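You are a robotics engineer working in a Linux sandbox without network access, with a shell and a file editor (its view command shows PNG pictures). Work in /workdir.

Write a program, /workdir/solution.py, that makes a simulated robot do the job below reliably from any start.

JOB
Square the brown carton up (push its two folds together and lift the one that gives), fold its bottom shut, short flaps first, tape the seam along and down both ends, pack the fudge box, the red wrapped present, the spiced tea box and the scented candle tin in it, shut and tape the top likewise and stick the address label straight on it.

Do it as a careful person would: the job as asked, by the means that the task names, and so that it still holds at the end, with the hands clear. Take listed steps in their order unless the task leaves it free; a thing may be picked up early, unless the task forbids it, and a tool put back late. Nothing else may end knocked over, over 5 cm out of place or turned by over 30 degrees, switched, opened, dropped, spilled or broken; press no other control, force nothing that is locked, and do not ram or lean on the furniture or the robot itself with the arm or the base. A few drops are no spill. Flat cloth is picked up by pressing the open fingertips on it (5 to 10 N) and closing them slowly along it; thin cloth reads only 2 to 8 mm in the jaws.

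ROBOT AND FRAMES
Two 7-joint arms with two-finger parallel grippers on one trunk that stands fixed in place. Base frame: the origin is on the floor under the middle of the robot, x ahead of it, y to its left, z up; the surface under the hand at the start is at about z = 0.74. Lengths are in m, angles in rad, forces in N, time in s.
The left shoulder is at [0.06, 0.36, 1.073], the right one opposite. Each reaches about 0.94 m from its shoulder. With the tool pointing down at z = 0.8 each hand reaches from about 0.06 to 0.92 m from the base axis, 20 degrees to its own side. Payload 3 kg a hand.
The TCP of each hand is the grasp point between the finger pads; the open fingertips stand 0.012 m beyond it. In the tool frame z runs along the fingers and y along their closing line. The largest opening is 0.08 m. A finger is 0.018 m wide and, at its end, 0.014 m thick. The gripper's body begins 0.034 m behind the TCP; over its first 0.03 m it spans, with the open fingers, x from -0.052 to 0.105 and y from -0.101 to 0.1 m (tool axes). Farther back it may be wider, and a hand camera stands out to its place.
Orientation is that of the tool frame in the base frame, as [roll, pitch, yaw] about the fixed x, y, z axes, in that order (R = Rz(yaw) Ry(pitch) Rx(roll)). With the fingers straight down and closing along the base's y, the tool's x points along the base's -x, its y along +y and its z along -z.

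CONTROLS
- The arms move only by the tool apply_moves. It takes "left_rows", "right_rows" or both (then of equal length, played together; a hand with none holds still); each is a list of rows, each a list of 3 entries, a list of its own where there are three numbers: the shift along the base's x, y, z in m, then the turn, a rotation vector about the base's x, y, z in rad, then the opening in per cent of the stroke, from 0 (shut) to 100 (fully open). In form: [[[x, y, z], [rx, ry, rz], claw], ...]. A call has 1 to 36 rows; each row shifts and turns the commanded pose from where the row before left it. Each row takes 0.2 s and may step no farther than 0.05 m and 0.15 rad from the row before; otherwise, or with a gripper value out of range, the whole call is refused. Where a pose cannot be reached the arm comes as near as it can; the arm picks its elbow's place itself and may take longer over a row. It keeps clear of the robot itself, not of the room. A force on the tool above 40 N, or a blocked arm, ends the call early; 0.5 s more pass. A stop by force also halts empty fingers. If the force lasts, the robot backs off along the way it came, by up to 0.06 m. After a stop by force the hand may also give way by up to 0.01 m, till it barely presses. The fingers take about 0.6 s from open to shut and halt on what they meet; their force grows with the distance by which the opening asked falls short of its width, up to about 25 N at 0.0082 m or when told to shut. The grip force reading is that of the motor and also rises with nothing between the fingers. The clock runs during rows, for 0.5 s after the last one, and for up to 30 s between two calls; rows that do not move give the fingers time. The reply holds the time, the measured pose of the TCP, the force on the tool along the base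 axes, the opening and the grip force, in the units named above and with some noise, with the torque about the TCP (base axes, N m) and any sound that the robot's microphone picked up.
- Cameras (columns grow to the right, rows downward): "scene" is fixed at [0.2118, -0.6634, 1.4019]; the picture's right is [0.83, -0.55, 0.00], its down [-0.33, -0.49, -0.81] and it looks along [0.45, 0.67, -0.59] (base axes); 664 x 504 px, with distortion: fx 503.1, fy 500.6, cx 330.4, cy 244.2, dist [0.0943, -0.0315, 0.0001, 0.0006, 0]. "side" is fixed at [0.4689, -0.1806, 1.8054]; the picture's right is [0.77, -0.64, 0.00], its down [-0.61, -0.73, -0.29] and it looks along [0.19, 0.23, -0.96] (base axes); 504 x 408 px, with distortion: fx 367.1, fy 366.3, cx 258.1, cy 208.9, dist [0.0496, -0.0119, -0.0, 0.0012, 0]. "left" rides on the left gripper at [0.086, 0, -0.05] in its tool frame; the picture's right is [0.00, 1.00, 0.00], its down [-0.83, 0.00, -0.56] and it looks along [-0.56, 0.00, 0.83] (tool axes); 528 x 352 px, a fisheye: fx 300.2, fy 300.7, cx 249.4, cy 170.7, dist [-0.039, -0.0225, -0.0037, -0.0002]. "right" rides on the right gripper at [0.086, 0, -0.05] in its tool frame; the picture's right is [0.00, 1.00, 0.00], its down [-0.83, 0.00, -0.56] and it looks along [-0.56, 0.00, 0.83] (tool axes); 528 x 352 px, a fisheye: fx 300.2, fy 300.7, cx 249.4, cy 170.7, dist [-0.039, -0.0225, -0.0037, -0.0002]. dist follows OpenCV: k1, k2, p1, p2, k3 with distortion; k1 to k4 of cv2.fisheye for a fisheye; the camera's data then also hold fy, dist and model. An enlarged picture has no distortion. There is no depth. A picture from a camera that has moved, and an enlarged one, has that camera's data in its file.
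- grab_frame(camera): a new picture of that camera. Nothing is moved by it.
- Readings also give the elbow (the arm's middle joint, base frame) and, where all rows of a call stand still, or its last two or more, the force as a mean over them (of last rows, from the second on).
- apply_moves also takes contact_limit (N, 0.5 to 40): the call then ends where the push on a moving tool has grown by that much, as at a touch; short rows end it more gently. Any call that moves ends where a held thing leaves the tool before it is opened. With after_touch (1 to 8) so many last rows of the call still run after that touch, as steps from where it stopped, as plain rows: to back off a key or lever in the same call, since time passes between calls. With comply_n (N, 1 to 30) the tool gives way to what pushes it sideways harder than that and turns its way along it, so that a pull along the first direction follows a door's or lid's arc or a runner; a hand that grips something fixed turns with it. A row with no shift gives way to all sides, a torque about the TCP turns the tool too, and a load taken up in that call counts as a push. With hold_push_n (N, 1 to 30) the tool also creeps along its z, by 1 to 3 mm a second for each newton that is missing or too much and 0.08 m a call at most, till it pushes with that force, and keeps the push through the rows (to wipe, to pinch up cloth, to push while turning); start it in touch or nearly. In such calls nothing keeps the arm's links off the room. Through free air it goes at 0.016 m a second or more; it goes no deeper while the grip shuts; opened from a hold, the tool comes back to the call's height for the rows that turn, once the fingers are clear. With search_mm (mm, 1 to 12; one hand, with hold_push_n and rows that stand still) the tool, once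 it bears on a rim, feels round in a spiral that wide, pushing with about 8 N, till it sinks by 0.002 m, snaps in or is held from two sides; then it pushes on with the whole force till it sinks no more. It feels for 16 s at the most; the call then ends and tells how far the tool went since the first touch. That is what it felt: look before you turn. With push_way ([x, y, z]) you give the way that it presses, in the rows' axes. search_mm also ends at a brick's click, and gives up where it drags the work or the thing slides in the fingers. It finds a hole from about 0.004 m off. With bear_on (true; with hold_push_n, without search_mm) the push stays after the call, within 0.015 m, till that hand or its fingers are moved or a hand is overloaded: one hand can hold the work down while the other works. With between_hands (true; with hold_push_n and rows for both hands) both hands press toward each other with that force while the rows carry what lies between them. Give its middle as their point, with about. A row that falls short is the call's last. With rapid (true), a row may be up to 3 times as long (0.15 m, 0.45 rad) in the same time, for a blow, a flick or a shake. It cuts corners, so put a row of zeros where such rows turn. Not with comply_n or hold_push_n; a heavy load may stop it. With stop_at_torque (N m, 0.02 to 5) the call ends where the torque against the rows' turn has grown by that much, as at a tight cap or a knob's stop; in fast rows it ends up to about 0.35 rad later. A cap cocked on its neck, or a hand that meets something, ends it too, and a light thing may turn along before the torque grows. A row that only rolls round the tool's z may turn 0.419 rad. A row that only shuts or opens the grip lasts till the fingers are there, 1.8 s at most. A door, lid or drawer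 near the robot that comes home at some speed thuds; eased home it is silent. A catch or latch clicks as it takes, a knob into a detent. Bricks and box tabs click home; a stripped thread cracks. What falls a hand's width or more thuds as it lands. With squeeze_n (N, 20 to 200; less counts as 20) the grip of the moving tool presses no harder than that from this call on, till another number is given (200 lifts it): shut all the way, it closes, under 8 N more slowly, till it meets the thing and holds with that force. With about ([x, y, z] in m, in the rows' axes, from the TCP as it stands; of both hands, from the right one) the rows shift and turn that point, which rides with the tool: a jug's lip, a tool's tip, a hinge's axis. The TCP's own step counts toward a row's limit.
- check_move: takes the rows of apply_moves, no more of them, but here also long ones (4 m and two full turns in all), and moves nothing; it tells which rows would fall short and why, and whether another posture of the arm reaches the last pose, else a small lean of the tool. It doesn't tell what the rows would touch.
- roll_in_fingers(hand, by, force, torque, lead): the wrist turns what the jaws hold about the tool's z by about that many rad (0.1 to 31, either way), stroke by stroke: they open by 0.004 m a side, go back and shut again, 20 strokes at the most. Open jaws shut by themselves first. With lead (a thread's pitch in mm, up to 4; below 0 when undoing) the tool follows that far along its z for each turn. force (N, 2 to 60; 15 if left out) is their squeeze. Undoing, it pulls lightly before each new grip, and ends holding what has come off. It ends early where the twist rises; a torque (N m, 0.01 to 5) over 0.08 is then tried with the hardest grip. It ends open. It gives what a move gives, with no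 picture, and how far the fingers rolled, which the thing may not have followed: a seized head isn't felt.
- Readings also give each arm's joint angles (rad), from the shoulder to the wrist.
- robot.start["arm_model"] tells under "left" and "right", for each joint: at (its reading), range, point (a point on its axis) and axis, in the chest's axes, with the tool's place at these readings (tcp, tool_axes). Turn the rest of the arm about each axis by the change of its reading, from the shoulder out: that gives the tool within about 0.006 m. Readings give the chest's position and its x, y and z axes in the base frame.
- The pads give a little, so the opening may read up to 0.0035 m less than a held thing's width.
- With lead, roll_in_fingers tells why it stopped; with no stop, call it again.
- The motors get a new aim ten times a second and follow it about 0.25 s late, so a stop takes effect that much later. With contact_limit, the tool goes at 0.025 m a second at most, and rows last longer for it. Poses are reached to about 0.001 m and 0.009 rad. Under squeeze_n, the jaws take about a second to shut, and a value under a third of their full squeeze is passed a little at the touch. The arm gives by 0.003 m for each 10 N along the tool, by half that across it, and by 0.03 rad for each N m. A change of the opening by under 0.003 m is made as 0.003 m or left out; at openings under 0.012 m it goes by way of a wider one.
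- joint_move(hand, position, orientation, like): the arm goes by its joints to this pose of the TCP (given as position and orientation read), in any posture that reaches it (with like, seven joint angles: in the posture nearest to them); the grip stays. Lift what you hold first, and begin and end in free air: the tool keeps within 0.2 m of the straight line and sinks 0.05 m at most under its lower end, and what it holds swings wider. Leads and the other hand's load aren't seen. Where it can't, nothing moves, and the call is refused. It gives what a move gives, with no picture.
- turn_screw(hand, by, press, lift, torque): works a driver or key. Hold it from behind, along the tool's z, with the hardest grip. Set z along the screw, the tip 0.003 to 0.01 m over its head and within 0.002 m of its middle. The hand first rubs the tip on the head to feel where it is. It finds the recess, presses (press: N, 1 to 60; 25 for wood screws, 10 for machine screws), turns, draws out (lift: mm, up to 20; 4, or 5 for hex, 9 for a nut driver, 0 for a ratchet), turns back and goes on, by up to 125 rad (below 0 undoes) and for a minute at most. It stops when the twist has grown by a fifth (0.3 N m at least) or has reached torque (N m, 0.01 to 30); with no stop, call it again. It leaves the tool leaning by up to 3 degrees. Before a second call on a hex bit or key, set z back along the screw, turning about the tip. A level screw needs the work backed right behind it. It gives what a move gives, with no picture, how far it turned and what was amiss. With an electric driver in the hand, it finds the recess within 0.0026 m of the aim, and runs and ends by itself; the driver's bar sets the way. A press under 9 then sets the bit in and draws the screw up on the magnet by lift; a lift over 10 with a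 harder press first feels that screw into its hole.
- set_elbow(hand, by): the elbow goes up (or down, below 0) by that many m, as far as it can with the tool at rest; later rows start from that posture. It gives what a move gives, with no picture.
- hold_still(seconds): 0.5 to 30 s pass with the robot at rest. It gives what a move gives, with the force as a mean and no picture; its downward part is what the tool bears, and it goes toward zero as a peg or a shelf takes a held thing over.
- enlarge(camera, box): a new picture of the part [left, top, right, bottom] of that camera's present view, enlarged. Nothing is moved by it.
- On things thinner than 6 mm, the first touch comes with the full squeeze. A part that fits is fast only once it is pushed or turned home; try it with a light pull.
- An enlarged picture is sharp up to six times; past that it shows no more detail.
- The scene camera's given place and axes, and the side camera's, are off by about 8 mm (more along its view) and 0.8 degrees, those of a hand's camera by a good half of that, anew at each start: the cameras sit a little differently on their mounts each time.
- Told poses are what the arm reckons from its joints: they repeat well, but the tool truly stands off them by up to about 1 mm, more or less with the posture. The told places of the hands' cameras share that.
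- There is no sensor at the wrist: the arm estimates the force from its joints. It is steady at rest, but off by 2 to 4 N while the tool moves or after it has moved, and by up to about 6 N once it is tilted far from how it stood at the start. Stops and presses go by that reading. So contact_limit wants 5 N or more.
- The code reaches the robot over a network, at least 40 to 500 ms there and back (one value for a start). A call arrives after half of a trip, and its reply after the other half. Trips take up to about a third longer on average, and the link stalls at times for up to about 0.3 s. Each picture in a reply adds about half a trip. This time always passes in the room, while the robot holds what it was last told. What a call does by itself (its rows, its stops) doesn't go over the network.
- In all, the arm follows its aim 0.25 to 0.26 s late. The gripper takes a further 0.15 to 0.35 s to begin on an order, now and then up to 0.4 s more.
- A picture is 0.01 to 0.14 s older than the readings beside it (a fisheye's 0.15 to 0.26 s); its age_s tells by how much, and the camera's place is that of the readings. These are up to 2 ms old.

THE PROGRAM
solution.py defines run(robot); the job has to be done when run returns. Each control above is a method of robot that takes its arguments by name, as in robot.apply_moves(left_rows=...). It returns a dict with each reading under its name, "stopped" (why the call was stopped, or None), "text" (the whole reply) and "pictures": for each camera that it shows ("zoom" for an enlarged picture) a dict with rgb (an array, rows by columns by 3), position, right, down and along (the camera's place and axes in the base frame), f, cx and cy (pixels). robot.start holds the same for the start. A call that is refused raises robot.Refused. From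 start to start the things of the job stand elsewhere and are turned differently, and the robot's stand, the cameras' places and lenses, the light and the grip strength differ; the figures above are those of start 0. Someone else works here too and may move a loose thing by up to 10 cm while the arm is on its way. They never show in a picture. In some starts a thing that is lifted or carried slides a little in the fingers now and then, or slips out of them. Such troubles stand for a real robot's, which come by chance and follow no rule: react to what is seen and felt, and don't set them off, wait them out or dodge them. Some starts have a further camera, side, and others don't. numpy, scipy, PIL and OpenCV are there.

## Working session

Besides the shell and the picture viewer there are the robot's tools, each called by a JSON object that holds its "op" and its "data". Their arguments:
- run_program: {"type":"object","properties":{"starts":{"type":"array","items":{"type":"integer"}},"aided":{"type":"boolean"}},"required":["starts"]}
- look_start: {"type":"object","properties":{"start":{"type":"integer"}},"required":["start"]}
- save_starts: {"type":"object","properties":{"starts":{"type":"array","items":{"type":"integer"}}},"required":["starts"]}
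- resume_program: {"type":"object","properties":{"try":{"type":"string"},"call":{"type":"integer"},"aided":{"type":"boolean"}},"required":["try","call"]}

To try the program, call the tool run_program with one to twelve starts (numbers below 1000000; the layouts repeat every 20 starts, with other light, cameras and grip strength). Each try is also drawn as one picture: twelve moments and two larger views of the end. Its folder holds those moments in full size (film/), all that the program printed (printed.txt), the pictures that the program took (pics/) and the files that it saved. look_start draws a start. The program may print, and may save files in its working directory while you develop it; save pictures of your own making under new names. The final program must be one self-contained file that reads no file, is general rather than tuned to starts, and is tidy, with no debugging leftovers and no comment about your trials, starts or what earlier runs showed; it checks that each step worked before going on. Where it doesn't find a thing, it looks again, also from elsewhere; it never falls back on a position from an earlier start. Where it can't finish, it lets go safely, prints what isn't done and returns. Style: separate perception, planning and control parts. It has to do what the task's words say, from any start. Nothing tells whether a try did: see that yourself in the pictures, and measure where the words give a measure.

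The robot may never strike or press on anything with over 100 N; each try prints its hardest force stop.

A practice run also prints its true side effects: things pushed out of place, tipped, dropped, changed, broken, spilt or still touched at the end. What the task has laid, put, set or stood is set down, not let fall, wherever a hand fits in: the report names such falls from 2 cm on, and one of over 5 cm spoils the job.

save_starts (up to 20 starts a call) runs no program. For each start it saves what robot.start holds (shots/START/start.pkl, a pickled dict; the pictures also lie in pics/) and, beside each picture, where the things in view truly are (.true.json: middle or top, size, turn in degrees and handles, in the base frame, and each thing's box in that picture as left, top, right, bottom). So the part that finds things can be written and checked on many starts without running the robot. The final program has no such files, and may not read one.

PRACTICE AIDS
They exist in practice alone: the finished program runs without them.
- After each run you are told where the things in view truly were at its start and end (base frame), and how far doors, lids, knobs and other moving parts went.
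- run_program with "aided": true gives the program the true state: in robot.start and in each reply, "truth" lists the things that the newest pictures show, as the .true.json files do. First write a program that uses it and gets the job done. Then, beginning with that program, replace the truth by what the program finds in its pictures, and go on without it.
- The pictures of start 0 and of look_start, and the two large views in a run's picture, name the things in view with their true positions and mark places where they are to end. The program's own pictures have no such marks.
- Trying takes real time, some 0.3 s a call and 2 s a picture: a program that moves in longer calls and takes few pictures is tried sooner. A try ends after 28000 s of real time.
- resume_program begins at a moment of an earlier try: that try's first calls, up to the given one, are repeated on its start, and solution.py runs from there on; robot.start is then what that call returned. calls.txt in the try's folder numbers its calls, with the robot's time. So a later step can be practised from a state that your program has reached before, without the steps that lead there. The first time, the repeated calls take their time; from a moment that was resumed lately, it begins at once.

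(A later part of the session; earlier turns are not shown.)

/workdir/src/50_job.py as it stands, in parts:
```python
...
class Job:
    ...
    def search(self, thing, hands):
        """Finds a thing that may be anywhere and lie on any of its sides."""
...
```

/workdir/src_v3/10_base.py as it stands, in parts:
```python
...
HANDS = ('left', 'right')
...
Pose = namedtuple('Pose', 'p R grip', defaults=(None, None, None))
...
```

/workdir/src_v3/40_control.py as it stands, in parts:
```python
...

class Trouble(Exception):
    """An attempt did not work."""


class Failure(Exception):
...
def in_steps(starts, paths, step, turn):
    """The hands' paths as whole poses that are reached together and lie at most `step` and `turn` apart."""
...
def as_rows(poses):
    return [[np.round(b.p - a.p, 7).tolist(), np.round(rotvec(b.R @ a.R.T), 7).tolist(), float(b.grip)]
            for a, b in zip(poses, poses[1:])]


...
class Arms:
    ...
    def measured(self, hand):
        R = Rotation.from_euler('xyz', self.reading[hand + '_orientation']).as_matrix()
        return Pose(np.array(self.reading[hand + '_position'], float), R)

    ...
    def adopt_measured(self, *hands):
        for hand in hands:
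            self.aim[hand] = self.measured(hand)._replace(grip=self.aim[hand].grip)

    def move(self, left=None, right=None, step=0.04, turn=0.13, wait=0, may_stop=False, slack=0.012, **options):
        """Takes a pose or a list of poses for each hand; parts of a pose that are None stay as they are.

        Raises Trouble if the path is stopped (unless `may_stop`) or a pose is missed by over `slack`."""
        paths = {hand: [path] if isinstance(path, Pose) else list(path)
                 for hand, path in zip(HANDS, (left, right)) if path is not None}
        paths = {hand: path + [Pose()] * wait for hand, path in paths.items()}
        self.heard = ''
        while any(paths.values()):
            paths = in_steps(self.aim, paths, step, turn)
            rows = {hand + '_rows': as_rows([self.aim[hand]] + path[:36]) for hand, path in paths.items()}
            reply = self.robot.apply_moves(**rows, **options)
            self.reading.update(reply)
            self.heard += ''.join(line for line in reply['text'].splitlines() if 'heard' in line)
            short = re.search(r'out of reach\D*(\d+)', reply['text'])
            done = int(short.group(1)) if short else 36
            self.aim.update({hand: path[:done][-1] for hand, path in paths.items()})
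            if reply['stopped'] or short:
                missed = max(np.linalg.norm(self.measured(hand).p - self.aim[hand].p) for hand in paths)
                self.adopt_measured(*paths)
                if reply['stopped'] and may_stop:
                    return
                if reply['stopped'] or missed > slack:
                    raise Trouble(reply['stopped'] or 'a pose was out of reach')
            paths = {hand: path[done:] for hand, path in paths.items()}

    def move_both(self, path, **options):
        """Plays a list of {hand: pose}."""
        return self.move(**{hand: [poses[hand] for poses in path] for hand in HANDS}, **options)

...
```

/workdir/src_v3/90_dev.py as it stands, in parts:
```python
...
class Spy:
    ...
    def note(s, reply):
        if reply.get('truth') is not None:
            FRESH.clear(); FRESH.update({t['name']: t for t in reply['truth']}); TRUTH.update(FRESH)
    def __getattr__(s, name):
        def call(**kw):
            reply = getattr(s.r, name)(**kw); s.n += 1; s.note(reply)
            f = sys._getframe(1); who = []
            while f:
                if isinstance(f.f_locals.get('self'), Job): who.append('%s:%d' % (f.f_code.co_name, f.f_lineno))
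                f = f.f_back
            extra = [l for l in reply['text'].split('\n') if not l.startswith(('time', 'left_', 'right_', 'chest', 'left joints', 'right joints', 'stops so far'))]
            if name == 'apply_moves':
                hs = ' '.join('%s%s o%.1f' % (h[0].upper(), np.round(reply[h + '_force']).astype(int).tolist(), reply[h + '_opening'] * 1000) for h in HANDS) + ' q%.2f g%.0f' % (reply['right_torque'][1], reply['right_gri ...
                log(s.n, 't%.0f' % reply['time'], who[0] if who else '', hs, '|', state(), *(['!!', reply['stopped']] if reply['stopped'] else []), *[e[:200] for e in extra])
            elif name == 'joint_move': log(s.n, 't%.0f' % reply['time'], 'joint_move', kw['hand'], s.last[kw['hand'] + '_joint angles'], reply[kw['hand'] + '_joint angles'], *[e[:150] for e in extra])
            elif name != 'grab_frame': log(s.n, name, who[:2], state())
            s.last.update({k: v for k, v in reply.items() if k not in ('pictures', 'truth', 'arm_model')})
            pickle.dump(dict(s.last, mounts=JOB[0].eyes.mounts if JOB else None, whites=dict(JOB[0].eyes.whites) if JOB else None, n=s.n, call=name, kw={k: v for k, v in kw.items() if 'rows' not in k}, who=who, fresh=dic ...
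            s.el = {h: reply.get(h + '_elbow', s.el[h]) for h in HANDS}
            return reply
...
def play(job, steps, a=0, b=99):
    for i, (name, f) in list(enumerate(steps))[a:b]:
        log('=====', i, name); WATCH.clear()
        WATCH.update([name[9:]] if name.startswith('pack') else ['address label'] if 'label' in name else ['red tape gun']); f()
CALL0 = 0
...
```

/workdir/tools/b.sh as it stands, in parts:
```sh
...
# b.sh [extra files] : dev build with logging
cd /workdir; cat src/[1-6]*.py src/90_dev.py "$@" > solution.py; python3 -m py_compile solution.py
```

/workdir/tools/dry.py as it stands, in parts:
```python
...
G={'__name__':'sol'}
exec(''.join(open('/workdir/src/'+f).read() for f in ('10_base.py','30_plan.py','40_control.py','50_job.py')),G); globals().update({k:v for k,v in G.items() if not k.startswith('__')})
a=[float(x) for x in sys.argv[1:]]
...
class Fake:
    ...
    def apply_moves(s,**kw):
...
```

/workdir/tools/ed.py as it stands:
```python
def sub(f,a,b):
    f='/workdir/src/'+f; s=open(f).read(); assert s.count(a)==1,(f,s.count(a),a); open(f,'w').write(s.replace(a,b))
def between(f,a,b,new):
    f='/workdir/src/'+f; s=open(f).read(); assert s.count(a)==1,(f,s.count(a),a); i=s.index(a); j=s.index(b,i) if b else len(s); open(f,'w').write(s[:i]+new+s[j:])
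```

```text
truly, at the start (base frame, m): brown carton middle [0.66, -0.052, 0.742], turned -82.0 degrees; fudge box middle [0.635, 0.21, 0.761], turned 5.0 degrees; brown carton inside top [0.616, -0.058, 0.818], turned -82.0 degrees; red wrapped present middle [0.527, 0.292, 0.763], turned 7.0 degrees; spiced tea box middle [0.626, 0.301, 0.765], turned 10.0 degrees; scented candle tin middle [0.537, 0.199, 0.764], turned -83.0 degrees; address label middle [0.774, 0.197, 0.815], turned -74.0 degrees; brown carton back wall middle [0.68, -0.201, 0.751], turned to 178.0 degrees (shut 90.0, open 0.0); brown carton right wall middle [0.685, -0.236, 0.744], turned to 2.0 degrees (shut 90.0, open 0.0); brown carton back bottom flap middle [0.592, -0.213, 0.751], turned to 0.0 degrees (shut 90.0, open 0.0); brown carton right bottom flap middle [0.601, -0.247, 0.744], turned to -0.0 degrees (shut 90.0, open 0.0); brown carton back top flap middle [0.768, -0.189, 0.751], turned to 0.0 degrees (shut 90.0, open 0.0); brown carton right top flap middle [0.769, -0.225, 0.744], turned to -0.0 degrees (shut 90.0, open 0.0); red tape gun middle [0.655, -0.402, 0.769], turned 14.0 degrees; plywood mat middle [0.582, 0.25, 0.743], turned -83.0 degrees; brown carton front bottom flap middle [0.572, -0.064, 0.742], turned to 0.0 degrees (shut 90.0, open 0.0)
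truly, at the end (base frame, m): brown carton middle [0.597, -0.01, 0.792], turned -11.0 degrees; fudge box middle [0.65, -0.105, 0.762], turned -100.0 degrees; brown carton inside top [0.582, -0.085, 0.748], turned -11.0 degrees; red wrapped present middle [0.52, -0.076, 0.764], turned -95.0 degrees; spiced tea box middle [0.584, -0.106, 0.762], turned -101.0 degrees; scented candle tin middle [0.593, -0.045, 0.762], turned 175.0 degrees; address label middle [0.591, -0.052, 0.845], turned -101.0 degrees; plywood mat middle [0.582, 0.25, 0.743], turned -83.0 degrees; red tape gun middle [0.655, -0.403, 0.769], turned 13.0 degrees; brown carton back top flap middle [0.58, -0.124, 0.843], turned to 90.2 degrees (shut 90.0, open 0.0); brown carton back wall middle [0.573, -0.161, 0.792], turned to 92.4 degrees (shut 90.0, open 0.0); sponge middle [0.28, 0.588, 0.876]; brown carton left top flap middle [0.513, -0.07, 0.839], turned to 90.0 degrees (shut 90.0, open 0.0); brown carton right top flap middle [0.657, -0.101, 0.839], turned to 90.0 degrees (shut 90.0, open 0.0); brown carton front top flap middle [0.589, -0.047, 0.843], turned to 90.3 degrees (shut 90.0, open 0.0); label feeder middle [0.799, 0.204, 0.777], turned -74.0 degrees
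truly, parts that move: brown carton back wall turns from 90 (shut) to 0 (open) degrees: 178 at the start, 45.4 to 178 on the way, 92.4 at the end; brown carton right wall turns from 90 (shut) to 0 (open) degrees: 2 at the start, 2 to 134.6 on the way, 87.6 at the end; brown carton back bottom flap turns from 90 (shut) to 0 (open) degrees: 0 at the start, -62.7 to 90.3 on the way, 90 at the end; brown carton right bottom flap turns from 90 (shut) to 0 (open) degrees: -0 at the start, -0 to 119.8 on the way, 89.7 at the end; brown carton back top flap turns from 90 (shut) to 0 (open) degrees: 0 at the start, -63.5 to 90.3 on the way, 90.2 at the end; brown carton right top flap turns from 90 (shut) to 0 (open) degrees: -0 at the start, -62.9 to 124.6 on the way, 90 at the end; brown carton front bottom flap turns from 90 (shut) to 0 (open) degrees: 0 at the start, -78.7 to 90.3 on the way, 90 at the end; brown carton left bottom flap turns from 90 (shut) to 0 (open) degrees: 0 at the start, 0 to 123.9 on the way, 89.7 at the end
The carton is packed, taped and labelled.

start 53: the program ran to its end; ended at 589 s after 231 calls; force stops 0; side effects: none; picture: runs/075_start53/film.png
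truly, at the start (base frame, m): brown carton middle [0.658, -0.059, 0.742], turned -64.0 degrees; fudge box middle [0.627, 0.199, 0.761], turned -2.0 degrees; brown carton inside top [0.618, -0.079, 0.818], turned -64.0 degrees; red wrapped present middle [0.529, 0.293, 0.763], turned 0.0 degrees; spiced tea box middle [0.629, 0.291, 0.765], turned 3.0 degrees; scented candle tin middle [0.529, 0.199, 0.764], turned -90.0 degrees; address label middle [0.742, 0.214, 0.815], turned -82.0 degrees; brown carton front bottom flap middle [0.578, -0.098, 0.742], turned to 0.0 degrees (shut 90.0, open 0.0); brown carton left bottom flap middle [0.566, -0.065, 0.748], turned to 0.0 degrees (shut 90.0, open 0.0); plywood mat middle [0.579, 0.245, 0.743], turned -90.0 degrees; brown carton left wall middle [0.642, -0.028, 0.748], turned to 2.0 degrees (shut 90.0, open 0.0); brown carton back bottom flap middle [0.644, -0.233, 0.751], turned to 0.0 degrees (shut 90.0, open 0.0); brown carton back wall middle [0.724, -0.194, 0.751], turned to 178.0 degrees (shut 90.0, open 0.0); brown carton left top flap middle [0.719, 0.01, 0.748], turned to 0.0 degrees (shut 90.0, open 0.0); brown carton front top flap middle [0.738, -0.02, 0.742], turned to 0.0 degrees (shut 90.0, open 0.0); brown carton back top flap middle [0.804, -0.155, 0.751], turned to 0.0 degrees (shut 90.0, open 0.0)
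truly, at the end (base frame, m): brown carton middle [0.619, -0.008, 0.866], turned 168.0 degrees; fudge box middle [0.627, 0.199, 0.761], turned -2.0 degrees; brown carton inside top [0.603, -0.083, 0.911], turned 168.0 degrees; red wrapped present middle [0.529, 0.293, 0.763], turned 0.0 degrees; spiced tea box middle [0.629, 0.291, 0.765], turned 3.0 degrees; scented candle tin middle [0.529, 0.199, 0.764], turned -90.0 degrees; address label middle [0.742, 0.214, 0.815], turned -82.0 degrees; brown carton back wall middle [0.581, -0.157, 0.866], turned to 92.5 degrees (shut 90.0, open 0.0); brown carton back bottom flap middle [0.589, -0.119, 0.917], turned to 90.3 degrees (shut 90.0, open 0.0); plywood mat middle [0.579, 0.245, 0.743], turned -90.0 degrees; red tape gun middle [0.646, -0.413, 0.769], turned 9.0 degrees; brown carton right bottom flap middle [0.528, -0.069, 0.913], turned to 90.0 degrees (shut 90.0, open 0.0); brown carton left bottom flap middle [0.673, -0.096, 0.913], turned to 90.0 degrees (shut 90.0, open 0.0); brown carton back top flap middle [0.582, -0.156, 0.778], turned to 1.1 degrees (shut 90.0, open 0.0); brown carton right wall middle [0.491, -0.059, 0.866], turned to 87.5 degrees (shut 90.0, open 0.0); sponge middle [0.28, 0.588, 0.876]
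truly, parts that move: brown carton front bottom flap turns from 90 (shut) to 0 (open) degrees: 0 at the start, -78.8 to 90.3 on the way, 90.3 at the end; brown carton left bottom flap turns from 90 (shut) to 0 (open) degrees: 0 at the start, 0 to 122.7 on the way, 90 at the end; brown carton left wall turns from 90 (shut) to 0 (open) degrees: 2 at the start, 2 to 134.6 on the way, 87.5 at the end; brown carton back bottom flap turns from 90 (shut) to 0 (open) degrees: 0 at the start, -61.8 to 90.3 on the way, 90.3 at the end; brown carton back wall turns from 90 (shut) to 0 (open) degrees: 178 at the start, 45.4 to 178 on the way, 92.5 at the end; brown carton left top flap turns from 90 (shut) to 0 (open) degrees: 0 at the start, 0 to 0 on the way, 0 at the end; brown carton front top flap turns from 90 (shut) to 0 (open) degrees: 0 at the start, 0 to 3.4 on the way, 0.3 at the end; brown carton back top flap turns from 90 (shut) to 0 (open) degrees: 0 at the start, -1.6 to 1.9 on the way, 1.1 at the end
Fault: there is no tape on the near end
Fault: there is no tape on the near end
Fault: there is no tape on the near end
Stopped: there is no tape on the near end.
Not done: shut and tape the bottom, turn the carton over, open the top, pack the fudge box, pack the red wrapped present, pack the spiced tea box, pack the scented candle tin, shut and tape the top, stick the label on, put the tape gun back.

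start 54: the program ran to its end; ended at 833 s after 358 calls; force stops 0; side effects: none; picture: runs/075_start54/film.png
truly, at the start (base frame, m): brown carton middle [0.622, -0.09, 0.742], turned -118.0 degrees; fudge box middle [0.642, 0.206, 0.761], turned 5.0 degrees; brown carton inside top [0.583, -0.069, 0.818], turned -118.0 degrees; red wrapped present middle [0.533, 0.288, 0.763], turned 7.0 degrees; spiced tea box middle [0.632, 0.298, 0.765], turned 10.0 degrees; scented candle tin middle [0.544, 0.194, 0.764], turned -83.0 degrees; address label middle [0.753, 0.185, 0.815], turned -80.0 degrees; plywood mat middle [0.588, 0.246, 0.743], turned -83.0 degrees; label feeder middle [0.778, 0.19, 0.777], turned -80.0 degrees; brown carton back wall middle [0.552, -0.222, 0.751], turned to 178.0 degrees (shut 90.0, open 0.0); brown carton back bottom flap middle [0.474, -0.181, 0.751], turned to 0.0 degrees (shut 90.0, open 0.0); brown carton right wall middle [0.536, -0.254, 0.744], turned to 2.0 degrees (shut 90.0, open 0.0); brown carton right bottom flap middle [0.461, -0.214, 0.744], turned to -0.0 degrees (shut 90.0, open 0.0); brown carton back top flap middle [0.631, -0.264, 0.751], turned to 0.0 degrees (shut 90.0, open 0.0); brown carton right top flap middle [0.611, -0.293, 0.744], turned to -0.0 degrees (shut 90.0, open 0.0); brown carton front bottom flap middle [0.544, -0.048, 0.742], turned to 0.0 degrees (shut 90.0, open 0.0)
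truly, at the end (base frame, m): brown carton middle [0.594, -0.007, 0.792], turned -11.0 degrees; fudge box middle [0.646, -0.099, 0.762], turned -103.0 degrees; brown carton inside top [0.579, -0.082, 0.748], turned -11.0 degrees; red wrapped present middle [0.512, -0.074, 0.764], turned -102.0 degrees; scented candle tin middle [0.591, -0.039, 0.762], turned 177.0 degrees; address label middle [0.587, -0.049, 0.845], turned -101.0 degrees; red tape gun middle [0.628, -0.413, 0.769], turned 7.0 degrees; plywood mat middle [0.588, 0.246, 0.743], turned -83.0 degrees; brown carton back top flap middle [0.578, -0.121, 0.843], turned to 90.2 degrees (shut 90.0, open 0.0); brown carton back wall middle [0.571, -0.159, 0.792], turned to 92.4 degrees (shut 90.0, open 0.0); sponge middle [0.28, 0.588, 0.876]; brown carton left top flap middle [0.51, -0.067, 0.839], turned to 90.0 degrees (shut 90.0, open 0.0); brown carton right top flap middle [0.654, -0.099, 0.839], turned to 90.0 degrees (shut 90.0, open 0.0); label feeder middle [0.778, 0.189, 0.777], turned -80.0 degrees; brown carton front top flap middle [0.587, -0.045, 0.843], turned to 90.3 degrees (shut 90.0, open 0.0); brown carton left wall middle [0.473, -0.062, 0.792], turned to 87.6 degrees (shut 90.0, open 0.0)
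truly, parts that move: brown carton back wall turns from 90 (shut) to 0 (open) degrees: 178 at the start, 45 to 178 on the way, 92.4 at the end; brown carton back bottom flap turns from 90 (shut) to 0 (open) degrees: 0 at the start, -62.6 to 90.3 on the way, 90 at the end; brown carton right wall turns from 90 (shut) to 0 (open) degrees: 2 at the start, 2 to 135 on the way, 87.6 at the end; brown carton right bottom flap turns from 90 (shut) to 0 (open) degrees: -0 at the start, -0 to 123.3 on the way, 89.7 at the end; brown carton back top flap turns from 90 (shut) to 0 (open) degrees: 0 at the start, -63.2 to 90.3 on the way, 90.2 at the end; brown carton right top flap turns from 90 (shut) to 0 (open) degrees: -0 at the start, -64.4 to 123.7 on the way, 90 at the end; brown carton front bottom flap turns from 90 (shut) to 0 (open) degrees: 0 at the start, -78.5 to 90.3 on the way, 90 at the end; brown carton left bottom flap turns from 90 (shut) to 0 (open) degrees: 0 at the start, 0 to 124.9 on the way, 89.7 at the end
Trouble: stopped in row 5 (left hand): the held thing left the tool; the commanded pose is now the measured one
Fault: the fudge box is not in the carton
Trouble: the spiced tea box could not be set down
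Fault: the spiced tea box is not in the carton
The carton is packed, taped and labelled.

start 55: the program ran to its end; ended at 696 s after 307 calls; force stops 0; side effects: none; picture: runs/075_start55/film.png
truly, at the start (base frame, m): brown carton middle [0.668, -0.062, 0.742], turned -78.0 degrees; fudge box middle [0.628, 0.2, 0.761], turned -5.0 degrees; brown carton inside top [0.625, -0.072, 0.818], turned -78.0 degrees; red wrapped present middle [0.535, 0.3, 0.763], turned -3.0 degrees; spiced tea box middle [0.635, 0.292, 0.765], turned 0.0 degrees; scented candle tin middle [0.53, 0.206, 0.764], turned -93.0 degrees; address label middle [0.748, 0.225, 0.815], turned -92.0 degrees; brown carton back bottom flap middle [0.613, -0.227, 0.751], turned to 0.0 degrees (shut 90.0, open 0.0); brown carton back wall middle [0.7, -0.209, 0.751], turned to 178.0 degrees (shut 90.0, open 0.0); brown carton right bottom flap middle [0.624, -0.261, 0.744], turned to -0.0 degrees (shut 90.0, open 0.0); brown carton right wall middle [0.707, -0.243, 0.744], turned to 2.0 degrees (shut 90.0, open 0.0); brown carton front bottom flap middle [0.581, -0.081, 0.742], turned to 0.0 degrees (shut 90.0, open 0.0); brown carton left bottom flap middle [0.578, -0.046, 0.748], turned to 0.0 degrees (shut 90.0, open 0.0); brown carton left wall middle [0.661, -0.028, 0.748], turned to 2.0 degrees (shut 90.0, open 0.0); plywood mat middle [0.582, 0.249, 0.743], turned -93.0 degrees; brown carton back top flap middle [0.786, -0.19, 0.751], turned to 0.0 degrees (shut 90.0, open 0.0)
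truly, at the end (base frame, m): brown carton middle [0.598, -0.014, 0.792], turned -11.0 degrees; fudge box middle [0.651, -0.105, 0.762], turned -103.0 degrees; brown carton inside top [0.583, -0.089, 0.748], turned -11.0 degrees; red wrapped present middle [0.523, -0.078, 0.764], turned -97.0 degrees; spiced tea box middle [0.584, -0.11, 0.762], turned -102.0 degrees; scented candle tin middle [0.596, -0.045, 0.762], turned 166.0 degrees; address label middle [0.593, -0.053, 0.845], turned -100.0 degrees; red tape gun middle [0.631, -0.424, 0.769], turned 8.0 degrees; plywood mat middle [0.582, 0.249, 0.743], turned -93.0 degrees; brown carton back top flap middle [0.582, -0.128, 0.843], turned to 90.2 degrees (shut 90.0, open 0.0); brown carton back wall middle [0.575, -0.166, 0.792], turned to 92.4 degrees (shut 90.0, open 0.0); sponge middle [0.28, 0.588, 0.876]; brown carton left top flap middle [0.514, -0.075, 0.839], turned to 90.0 degrees (shut 90.0, open 0.0); brown carton right top flap middle [0.659, -0.105, 0.839], turned to 90.0 degrees (shut 90.0, open 0.0); label feeder middle [0.773, 0.224, 0.777], turned -92.0 degrees; brown carton front top flap middle [0.591, -0.051, 0.843], turned to 90.3 degrees (shut 90.0, open 0.0)
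truly, parts that move: brown carton back bottom flap turns from 90 (shut) to 0 (open) degrees: 0 at the start, -62.4 to 90.3 on the way, 90 at the end; brown carton back wall turns from 90 (shut) to 0 (open) degrees: 178 at the start, 45 to 178 on the way, 92.4 at the end; brown carton right bottom flap turns from 90 (shut) to 0 (open) degrees: -0 at the start, -0 to 122.9 on the way, 89.7 at the end; brown carton right wall turns from 90 (shut) to 0 (open) degrees: 2 at the start, 2 to 135 on the way, 87.6 at the end; brown carton front bottom flap turns from 90 (shut) to 0 (open) degrees: 0 at the start, -78.6 to 90.3 on the way, 90 at the end; brown carton left bottom flap turns from 90 (shut) to 0 (open) degrees: 0 at the start, 0 to 125.3 on the way, 89.7 at the end; brown carton left wall turns from 90 (shut) to 0 (open) degrees: 2 at the start, 2 to 135 on the way, 87.6 at the end; brown carton back top flap turns from 90 (shut) to 0 (open) degrees: 0 at the start, -62.8 to 90.3 on the way, 90.2 at the end
The carton is packed, taped and labelled.

start 56: the program did not end by itself; ended at 17988 s after 19654 calls; force stops 0; side effects: parcel back bottom is still touched; parcel front bottom is still touched; picture: runs/075_start56/film.png
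truly, at the start (base frame, m): brown carton middle [0.62, -0.084, 0.742], turned -79.0 degrees; fudge box middle [0.645, 0.207, 0.761], turned -8.0 degrees; brown carton inside top [0.576, -0.092, 0.818], turned -79.0 degrees; red wrapped present middle [0.557, 0.31, 0.763], turned -6.0 degrees; spiced tea box middle [0.657, 0.298, 0.765], turned -3.0 degrees; scented candle tin middle [0.548, 0.217, 0.764], turned -96.0 degrees; address label middle [0.773, 0.224, 0.815], turned -79.0 degrees; plywood mat middle [0.602, 0.257, 0.743], turned -96.0 degrees; brown carton back wall middle [0.648, -0.231, 0.751], turned to 178.0 degrees (shut 90.0, open 0.0); brown carton back bottom flap middle [0.561, -0.248, 0.751], turned to 0.0 degrees (shut 90.0, open 0.0); brown carton right bottom flap middle [0.572, -0.281, 0.744], turned to -0.0 degrees (shut 90.0, open 0.0); brown carton back top flap middle [0.736, -0.214, 0.751], turned to 0.0 degrees (shut 90.0, open 0.0); label feeder middle [0.799, 0.229, 0.777], turned -79.0 degrees; brown carton right top flap middle [0.739, -0.249, 0.744], turned to -0.0 degrees (shut 90.0, open 0.0); red tape gun middle [0.637, -0.412, 0.769], turned 5.0 degrees; brown carton front bottom flap middle [0.533, -0.1, 0.742], turned to 0.0 degrees (shut 90.0, open 0.0)
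truly, at the end (base frame, m): brown carton middle [0.643, 0.039, 0.866], turned 147.0 degrees; fudge box middle [0.645, 0.207, 0.761], turned -8.0 degrees; brown carton inside top [0.601, -0.025, 0.911], turned 147.0 degrees; red wrapped present middle [0.557, 0.31, 0.763], turned -6.0 degrees; spiced tea box middle [0.657, 0.298, 0.765], turned -3.0 degrees; scented candle tin middle [0.548, 0.217, 0.764], turned -96.0 degrees; address label middle [0.773, 0.224, 0.815], turned -79.0 degrees; brown carton front bottom flap middle [0.622, 0.007, 0.917], turned to 90.3 degrees (shut 90.0, open 0.0); brown carton back bottom flap middle [0.581, -0.058, 0.917], turned to 90.3 degrees (shut 90.0, open 0.0); brown carton left bottom flap middle [0.663, -0.066, 0.913], turned to 90.0 degrees (shut 90.0, open 0.0); brown carton right bottom flap middle [0.54, 0.015, 0.913], turned to 90.0 degrees (shut 90.0, open 0.0); brown carton back wall middle [0.56, -0.09, 0.866], turned to 89.4 degrees (shut 90.0, open 0.0); brown carton left wall middle [0.695, -0.087, 0.866], turned to 90.6 degrees (shut 90.0, open 0.0); brown carton right wall middle [0.508, 0.036, 0.866], turned to 90.6 degrees (shut 90.0, open 0.0); brown carton front top flap middle [0.643, 0.039, 0.778], turned to -0.1 degrees (shut 90.0, open 0.0); brown carton back top flap middle [0.56, -0.09, 0.778], turned to 0.1 degrees (shut 90.0, open 0.0)
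truly, parts that move: brown carton back wall turns from 90 (shut) to 0 (open) degrees: 178 at the start, 45 to 178 on the way, 89.4 at the end; brown carton back bottom flap turns from 90 (shut) to 0 (open) degrees: 0 at the start, -62.8 to 90.3 on the way, 90.3 at the end; brown carton right bottom flap turns from 90 (shut) to 0 (open) degrees: -0 at the start, -0 to 124 on the way, 90 at the end; brown carton back top flap turns from 90 (shut) to 0 (open) degrees: 0 at the start, -2.1 to 1 on the way, 0.1 at the end; brown carton right top flap turns from 90 (shut) to 0 (open) degrees: -0 at the start, -0 to 0.6 on the way, 0.5 at the end; brown carton front bottom flap turns from 90 (shut) to 0 (open) degrees: 0 at the start, -79.6 to 90.3 on the way, 90.3 at the end; brown carton left top flap turns from 90 (shut) to 0 (open) degrees: 0 at the start, 0 to 0 on the way, -0 at the end; brown carton left wall turns from 90 (shut) to 0 (open) degrees: 2 at the start, 2 to 135 on the way, 90.6 at the end
Trouble: stopped in row 7 (right hand): the held thing left the tool; the commanded pose is now the measured one
Fault: the tape gun is not in the hand
Fault: the tape gun does not lie in its place
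Trouble: stopped in row 6 (right hand): the held thing left the tool; the commanded pose is now the measured one
Fault: the tape gun is not in the hand

start 57: the program ran to its end; ended at 810 s after 313 calls; force stops 0; side effects: none; picture: runs/075_start57/film.png
truly, at the start (base frame, m): brown carton middle [0.635, -0.058, 0.742], turned -113.0 degrees; fudge box middle [0.627, 0.199, 0.761], turned -2.0 degrees; brown carton inside top [0.594, -0.041, 0.818], turned -113.0 degrees; red wrapped present middle [0.529, 0.293, 0.763], turned 0.0 degrees; spiced tea box middle [0.629, 0.291, 0.765], turned 3.0 degrees; scented candle tin middle [0.529, 0.199, 0.764], turned -90.0 degrees; address label middle [0.754, 0.205, 0.815], turned -86.0 degrees; brown carton back bottom flap middle [0.495, -0.161, 0.751], turned to 0.0 degrees (shut 90.0, open 0.0); brown carton back wall middle [0.576, -0.196, 0.751], turned to 178.0 degrees (shut 90.0, open 0.0); brown carton right bottom flap middle [0.484, -0.195, 0.744], turned to -0.0 degrees (shut 90.0, open 0.0); brown carton front bottom flap middle [0.553, -0.023, 0.742], turned to 0.0 degrees (shut 90.0, open 0.0); brown carton left bottom flap middle [0.57, 0.007, 0.748], turned to 0.0 degrees (shut 90.0, open 0.0); brown carton left wall middle [0.648, -0.026, 0.748], turned to 2.0 degrees (shut 90.0, open 0.0); brown carton back top flap middle [0.658, -0.231, 0.751], turned to 0.0 degrees (shut 90.0, open 0.0); plywood mat middle [0.579, 0.245, 0.743], turned -90.0 degrees; brown carton front top flap middle [0.717, -0.093, 0.742], turned to 0.0 degrees (shut 90.0, open 0.0)
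truly, at the end (base frame, m): brown carton middle [0.597, -0.012, 0.792], turned -10.0 degrees; fudge box middle [0.651, -0.102, 0.762], turned -101.0 degrees; brown carton inside top [0.583, -0.087, 0.748], turned -10.0 degrees; red wrapped present middle [0.522, -0.077, 0.764], turned -98.0 degrees; spiced tea box middle [0.583, -0.109, 0.762], turned -101.0 degrees; scented candle tin middle [0.593, -0.044, 0.762], turned 170.0 degrees; address label middle [0.591, -0.052, 0.845], turned -101.0 degrees; plywood mat middle [0.579, 0.245, 0.743], turned -90.0 degrees; red tape gun middle [0.654, -0.413, 0.769], turned 4.0 degrees; brown carton back top flap middle [0.582, -0.126, 0.843], turned to 90.2 degrees (shut 90.0, open 0.0); brown carton back wall middle [0.575, -0.164, 0.792], turned to 92.4 degrees (shut 90.0, open 0.0); sponge middle [0.28, 0.588, 0.876]; brown carton left top flap middle [0.514, -0.073, 0.839], turned to 90.0 degrees (shut 90.0, open 0.0); brown carton right top flap middle [0.658, -0.102, 0.839], turned to 90.0 degrees (shut 90.0, open 0.0); label feeder middle [0.78, 0.207, 0.777], turned -86.0 degrees; brown carton front top flap middle [0.59, -0.049, 0.843], turned to 90.3 degrees (shut 90.0, open 0.0)
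truly, parts that move: brown carton back bottom flap turns from 90 (shut) to 0 (open) degrees: 0 at the start, -62.1 to 90.3 on the way, 90 at the end; brown carton back wall turns from 90 (shut) to 0 (open) degrees: 178 at the start, 45.8 to 178 on the way, 92.4 at the end; brown carton right bottom flap turns from 90 (shut) to 0 (open) degrees: -0 at the start, -0 to 123.5 on the way, 89.7 at the end; brown carton front bottom flap turns from 90 (shut) to 0 (open) degrees: 0 at the start, -78.7 to 90.3 on the way, 90 at the end; brown carton left bottom flap turns from 90 (shut) to 0 (open) degrees: 0 at the start, 0 to 124 on the way, 89.7 at the end; brown carton left wall turns from 90 (shut) to 0 (open) degrees: 2 at the start, 2 to 134.2 on the way, 87.6 at the end; brown carton back top flap turns from 90 (shut) to 0 (open) degrees: 0 at the start, -62.7 to 90.3 on the way, 90.2 at the end; brown carton front top flap turns from 90 (shut) to 0 (open) degrees: 0 at the start, -79.2 to 90.3 on the way, 90.3 at the end
The carton is packed, taped and labelled.
```

```bash
cd /workdir; ls runs/075_start56; head -150 runs/075_start56/calls.txt | tail -75 | cut -c1-200; tail -3 runs/075_start56/calls.txt | cut -c1-300; du -sh runs/075_start56; df -h . | tail -1
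```

```text
calls.txt
film
film.png
pics
printed.txt
solution.py
76 195.1 s apply_moves
77 196.2 s apply_moves
78 198.7 s apply_moves
79 201.8 s apply_moves
80 202.7 s apply_moves
81 202.9 s grab_frame
82 208.0 s apply_moves
83 208.2 s grab_frame
84 211.3 s apply_moves
85 211.5 s grab_frame
86 214.2 s apply_moves
87 215.9 s apply_moves
88 217.9 s apply_moves
89 219.8 s apply_moves
90 222.1 s apply_moves
91 226.0 s apply_moves
92 226.2 s grab_frame
93 230.0 s apply_moves
94 230.2 s grab_frame
95 234.0 s apply_moves
96 234.2 s grab_frame
97 244.9 s apply_moves
98 245.1 s grab_frame
99 248.3 s apply_moves
100 248.5 s grab_frame
101 252.3 s apply_moves
102 252.5 s grab_frame
103 258.3 s apply_moves
104 259.2 s apply_moves
105 260.7 s apply_moves
106 263.2 s apply_moves
107 269.6 s apply_moves
108 272.8 s apply_moves
109 279.3 s apply_moves
110 280.2 s apply_moves
111 280.4 s grab_frame
112 284.5 s apply_moves
113 286.0 s apply_moves
114 288.5 s apply_moves
115 291.2 s apply_moves
116 294.3 s apply_moves
117 298.4 s apply_moves
118 299.4 s apply_moves
119 299.5 s grab_frame
120 304.9 s apply_moves
121 305.1 s grab_frame
122 310.2 s apply_moves
123 310.4 s grab_frame
124 313.5 s apply_moves
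125 313.7 s grab_frame
126 316.4 s apply_moves
127 318.1 s apply_moves
128 320.0 s apply_moves
129 322.3 s apply_moves
130 325.4 s apply_moves
131 325.6 s grab_frame
132 329.4 s apply_moves
133 329.6 s grab_frame
134 333.4 s apply_moves
135 333.6 s grab_frame
136 344.2 s apply_moves
137 344.4 s grab_frame
138 347.6 s apply_moves
139 347.8 s grab_frame
140 351.6 s apply_moves
141 351.8 s grab_frame
142 356.6 s apply_moves
143 356.8 s grab_frame
144 359.4 s apply_moves
145 361.1 s apply_moves
146 363.0 s apply_moves
147 367.3 s apply_moves
148 368.2 s apply_moves
149 371.3 s apply_moves
150 372.4 s apply_moves
19652 17986.2 s apply_moves
19653 17987.1 s apply_moves
19654 17988.1 s apply_moves
21M	runs/075_start56
/dev/vda        252G  2.9G   79G   4% /
```

View /workdir/runs/075_start56/film.png

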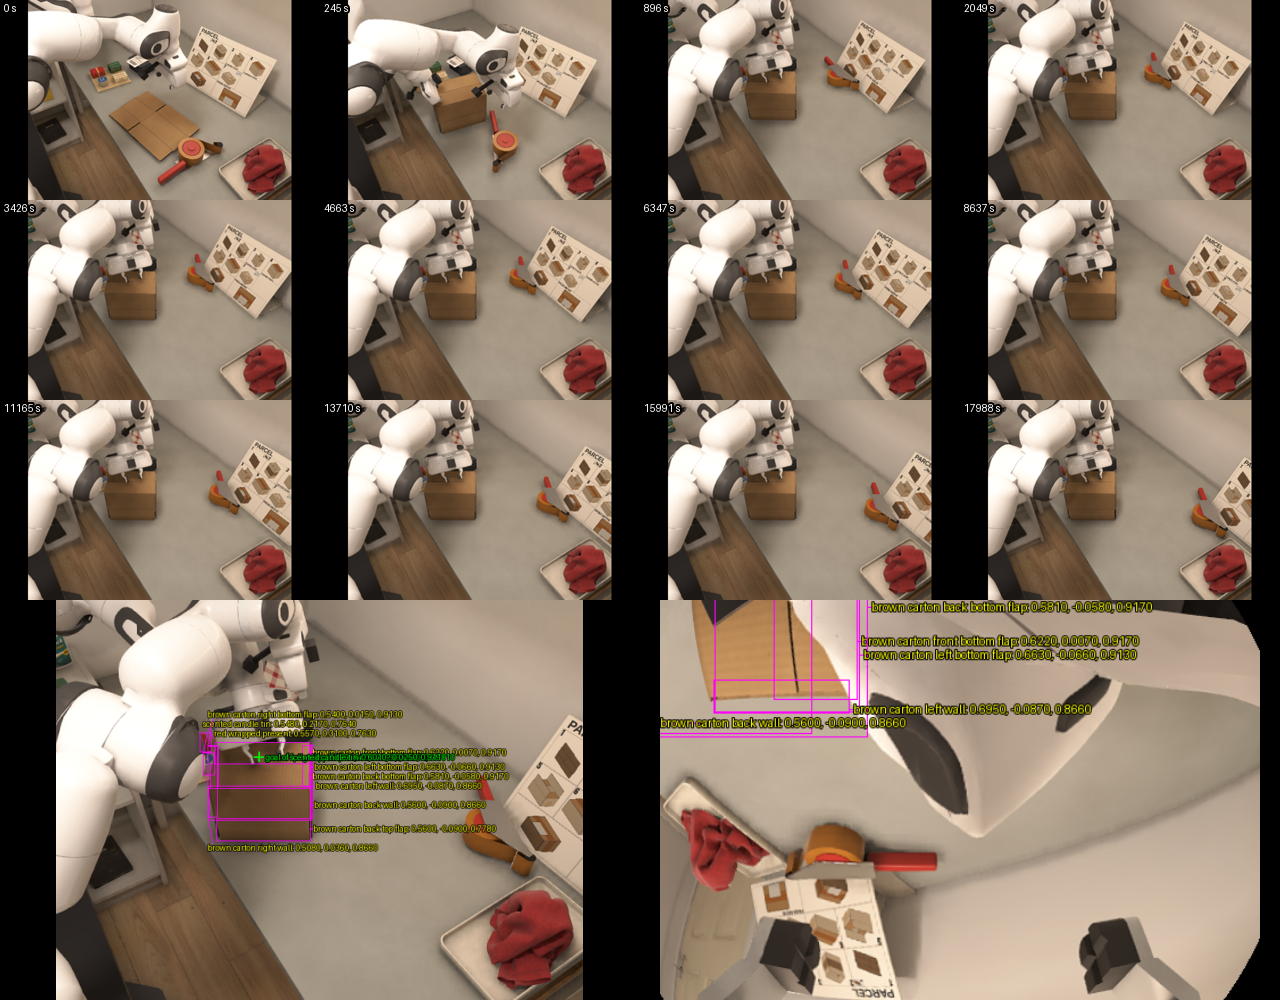

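```bash
cd /workdir; cat > /tmp/e.py <<'EOF'
exec(open('/workdir/tools/ed.py').read())
between('40_control.py', '    def move(self, left=None', '    def move_both', '''    def play(self, paths, options):
        """One call. Gives how many poses were played, why it was stopped and by how much a pose was missed."""
        reply = self.robot.apply_moves(**{hand + '_rows': as_rows([self.aim[hand]] + path[:MOST_ROWS])
                                          for hand, path in paths.items()}, **options)
        self.reading.update(reply)
        self.heard += ''.join(line for line in reply['text'].splitlines() if 'heard' in line)
        short = re.search(r'out of reach\\D*(\\d+)', reply['text'])
        done, missed = max(1, int(short.group(1))) if short else MOST_ROWS, None
        self.aim.update({hand: path[:done][-1] for hand, path in paths.items()})
        if reply['stopped'] or short:
            missed = max(np.linalg.norm(self.measured(hand).p - self.aim[hand].p) for hand in paths)
            self.adopt_measured(*paths)
        return done, reply['stopped'], missed

    def move(self, left=None, right=None, step=0.04, turn=0.13, wait=0, may_stop=False, may_miss=False, **options):
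        """Takes a pose or a list of poses for each hand; parts of a pose that are None stay as they are.

        Raises Trouble if the path is stopped (unless `may_stop`) or out of reach (unless `may_miss`)."""
        paths = {hand: ([path] if isinstance(path, Pose) else list(path)) + [Pose()] * wait
                 for hand, path in zip(HANDS, (left, right)) if path is not None}
        self.heard, misses = '', 0
        while any(paths.values()):
            paths = in_steps(self.aim, paths, step, turn)
            done, stopped, missed = self.play(paths, options)
            if stopped and may_stop:
                return
            if stopped:
                raise Trouble(stopped)
            misses += missed is not None
            if may_miss and misses > MOST_MISSES:
                return
            if not may_miss and (misses > MOST_MISSES or (missed or 0) > 0.012):
                raise Trouble('a pose was out of reach')
            paths = {hand: path[done:] for hand, path in paths.items()}

''')
sub('40_control.py', '''control


class Trouble''', '''control

MOST_ROWS = 36      # in one call
MOST_MISSES = 8     # poses of one path that the arm may fall short of


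class Trouble''')
import re
f='/workdir/src/50_job.py'; s=open(f).read(); s=re.sub(r'slack=[0-9.]+', 'may_miss=True', s); open(f,'w').write(s)
sub('90_dev.py', "            reply = getattr(s.r, name)(**kw); s.n += 1; s.note(reply)\n", "            if s.n > CALL0 + 750: raise SystemError('too many calls')\n            reply = getattr(s.r, name)(**kw); s.n += 1; s.note(reply)\n")
EOF
python3 /tmp/e.py; grep -n "slack\|may_miss\|while " src/*.py; ls runs/075_start53/pics | wc -l;  ls runs/075_start53/pics | tail -32 | tr '\n' ' '; cat tools/mont.py; cat tools/P.py
```

```text
src/30_plan.py:48:    """Ways for the right hand to look at the carton while the left one holds it shut."""
src/30_plan.py:71:    """The fingers' sides against the two folds while the carton rocks on the crease between them."""
src/40_control.py:98:    def move(self, left=None, right=None, step=0.04, turn=0.13, wait=0, may_stop=False, may_miss=False, **options):
src/40_control.py:101:        Raises Trouble if the path is stopped (unless `may_stop`) or out of reach (unless `may_miss`)."""
src/40_control.py:105:        while any(paths.values()):
src/40_control.py:113:            if may_miss and misses > MOST_MISSES:
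src/40_control.py:115:            if not may_miss and (misses > MOST_MISSES or (missed or 0) > 0.012):
src/50_job.py:41:            self.arms.move(**{hand: Pose(raised(hand, self.arms.aim[hand].p, 1.03))}, step=0.02, may_stop=True, may_miss=True)
src/50_job.py:46:        self.arms.travel(**poses, wait=1, may_miss=True)
src/50_job.py:477:                arms.shift((TABLE + TIP - arms.aim[hand].p[2]) * Z, [hand], step=0.005, contact_limit=9, may_stop=True, may_miss=True)
src/50_job.py:480:        arms.travel(**{hand: park_pose(hand)._replace(grip=100) for hand in HANDS}, may_stop=True, may_miss=True)
src/60_run.py:7:        while steps:
src/90_dev.py:35:            while f:
104
165_right.json 165_right.png 168_right.json 168_right.png 170_right.json 170_right.png 201_right.json 201_right.png 204_left.json 204_left.png 205_right.json 205_right.png 207_left.json 207_left.png 208_right.json 208_right.png 223_right.json 223_right.png 225_right.json 225_right.png 227_right.json 227_right.png 259_right.json 259_right.png 261_left.json 261_left.png 262_right.json 262_right.png 265_left.json 265_left.png 266_right.json 266_right.png import sys, cv2, numpy as np
def montage(paths, out, cols=2, scale=1.0, labels=True):
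    ims=[cv2.imread(p) for p in paths]
    ims=[cv2.resize(i,None,fx=scale,fy=scale,interpolation=cv2.INTER_CUBIC if scale>1 else cv2.INTER_AREA) for i in ims]
    h=max(i.shape[0] for i in ims); w=max(i.shape[1] for i in ims)
    rows=(len(ims)+cols-1)//cols
    M=np.zeros((rows*h,cols*w,3),np.uint8)
    for k,i in enumerate(ims):
        i=i.copy()
        if labels:
            t='/'.join(paths[k].split('/')[-3:])[-34:]
            cv2.putText(i,t,(3,13),0,0.42,(0,0,0),3); cv2.putText(i,t,(3,13),0,0.42,(0,255,255),1)
        M[(k//cols)*h:(k//cols)*h+i.shape[0],(k%cols)*w:(k%cols)*w+i.shape[1]]=i
    cv2.imwrite(out,M)
if __name__=='__main__':
    montage(sys.argv[4:],sys.argv[1],int(sys.argv[2]),float(sys.argv[3]))
import sys, time; sys.path.insert(0,'/workdir/tools'); from D import *
import os
exec(''.join(open('/workdir/src/'+f).read() for f in sorted(f for f in os.listdir('/workdir/src') if f[0] in '123')))
np.set_printoptions(precision=2,suppress=True,linewidth=200)
def grabs(D,pat=''): return [r for r in D if r['call']=='grab_frame' and pat in ' '.join(r['who'])]
def mkview(r,mounts=None,whites=None):
    h=r['kw']['camera']; v=View(h,picture(r['file']),*([mounts[h]] if mounts else []),*([whites[h]] if whites else [])); v.rec=r; return v
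def setup(d):
    D=load(d); G=grabs(D); f='/workdir/runs/%s/mounts.pkl'%d
    if not os.path.exists(f): pickle.dump(find_mounts([mkview(r) for r in G[:12]]),open(f,'wb'))
    m=pickle.load(open(f,'rb')); w={h:table_white([mkview(r,m) for r in G[:10] if r['kw']['camera']==h]) for h in HANDS}
    return D,G,(lambda r: mkview(r,m,w))
def runs(pat='069*'): return [d.split('/')[-1] for d in sorted(glob.glob('/workdir/runs/'+pat))]
def true_flat(K):
    t=K['brown carton']; return Place([*(np.array(t['centre']) + 0.075 * heading(t['yaw']))[:2], TABLE], t['yaw'] + 90)
def draw(v,model,pose,scale=2,col=(0,255,0),im=None):
    if im is None: im=cv2.resize(v.rgb[:,:,::-1],None,fx=scale,fy=scale,interpolation=cv2.INTER_CUBIC)
    sh=placed(model.shape(*pose[4:]),np.array(pose,float)); p=edge_points(sh,12)[0]; px=v.project(p[~hidden(v,sh,p)])
    for q in px: cv2.circle(im,tuple(np.round(((q+0.5)*scale-0.5)*8).astype(int).tolist()),7,col,-1,cv2.LINE_AA,3)
    return im
def sheet(ims,cols,out='/tmp/m.png'):
    ims=list(ims); ims+=[np.zeros_like(ims[0])]*(-len(ims)%cols); cv2.imwrite(out,np.vstack([np.hstack(ims[i:i+cols]) for i in range(0,len(ims),cols)]))
def true_carton(recs):
    F={}; [F.update(r['fresh']) for r in recs]
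    if 'brown carton' not in F: return None
    t=F['brown carton']; c=np.array(t['centre']); sg=1 if c[2]>0.83 else -1; yaw=t['yaw']
    w=[(180-t['now'] if 'back' in n else t['now']) for n,t in F.items() if n.endswith('wall') and 'now' in t]; w=w[0] if w else 90
    m=c+HALF_SHORT*heading(yaw+sg*w)
    if 'brown carton back wall' in F: m=(c+F['brown carton back wall']['centre'])/2
    if 'brown carton left wall' in F and 'brown carton right wall' in F:
        d=np.array(F['brown carton right wall']['centre'])-F['brown carton left wall']['centre']; yaw=np.degrees(np.arctan2(d[1],d[0]))
    C=Carton([*m[:2],RIM_ON_FLAPS if sg>0 else RIM_ON_BOTTOM],wrap(yaw,180,20),sg*(w-90)); C.flaps={}
    for n,t in F.items():
        if n.endswith(('bottom flap' if sg>0 else 'top flap')):
            l=C.local(t['pivot']); C.flaps[('far' if l[0]>0 else 'near') if abs(l[0])>abs(l[1]) else ('left' if l[1]>0 else 'right')]=t['now']
    return C
FL=('near','far','left','right')
def carton_sets(G):
    i=0
    while i<len(G):
        w=[x.split(':')[0] for x in G[i]['who']]
        if 'find_carton' in w and i+1<len(G): yield G[i:i+2]; i+=2
        elif 'shut_and_tape' in w and 'take_gun' not in w and G[i]['kw']['camera']=='right' and 'find_carton' in str(G[i-1]['who']): yield G[i:i+1]; i+=1
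        else: i+=1
```

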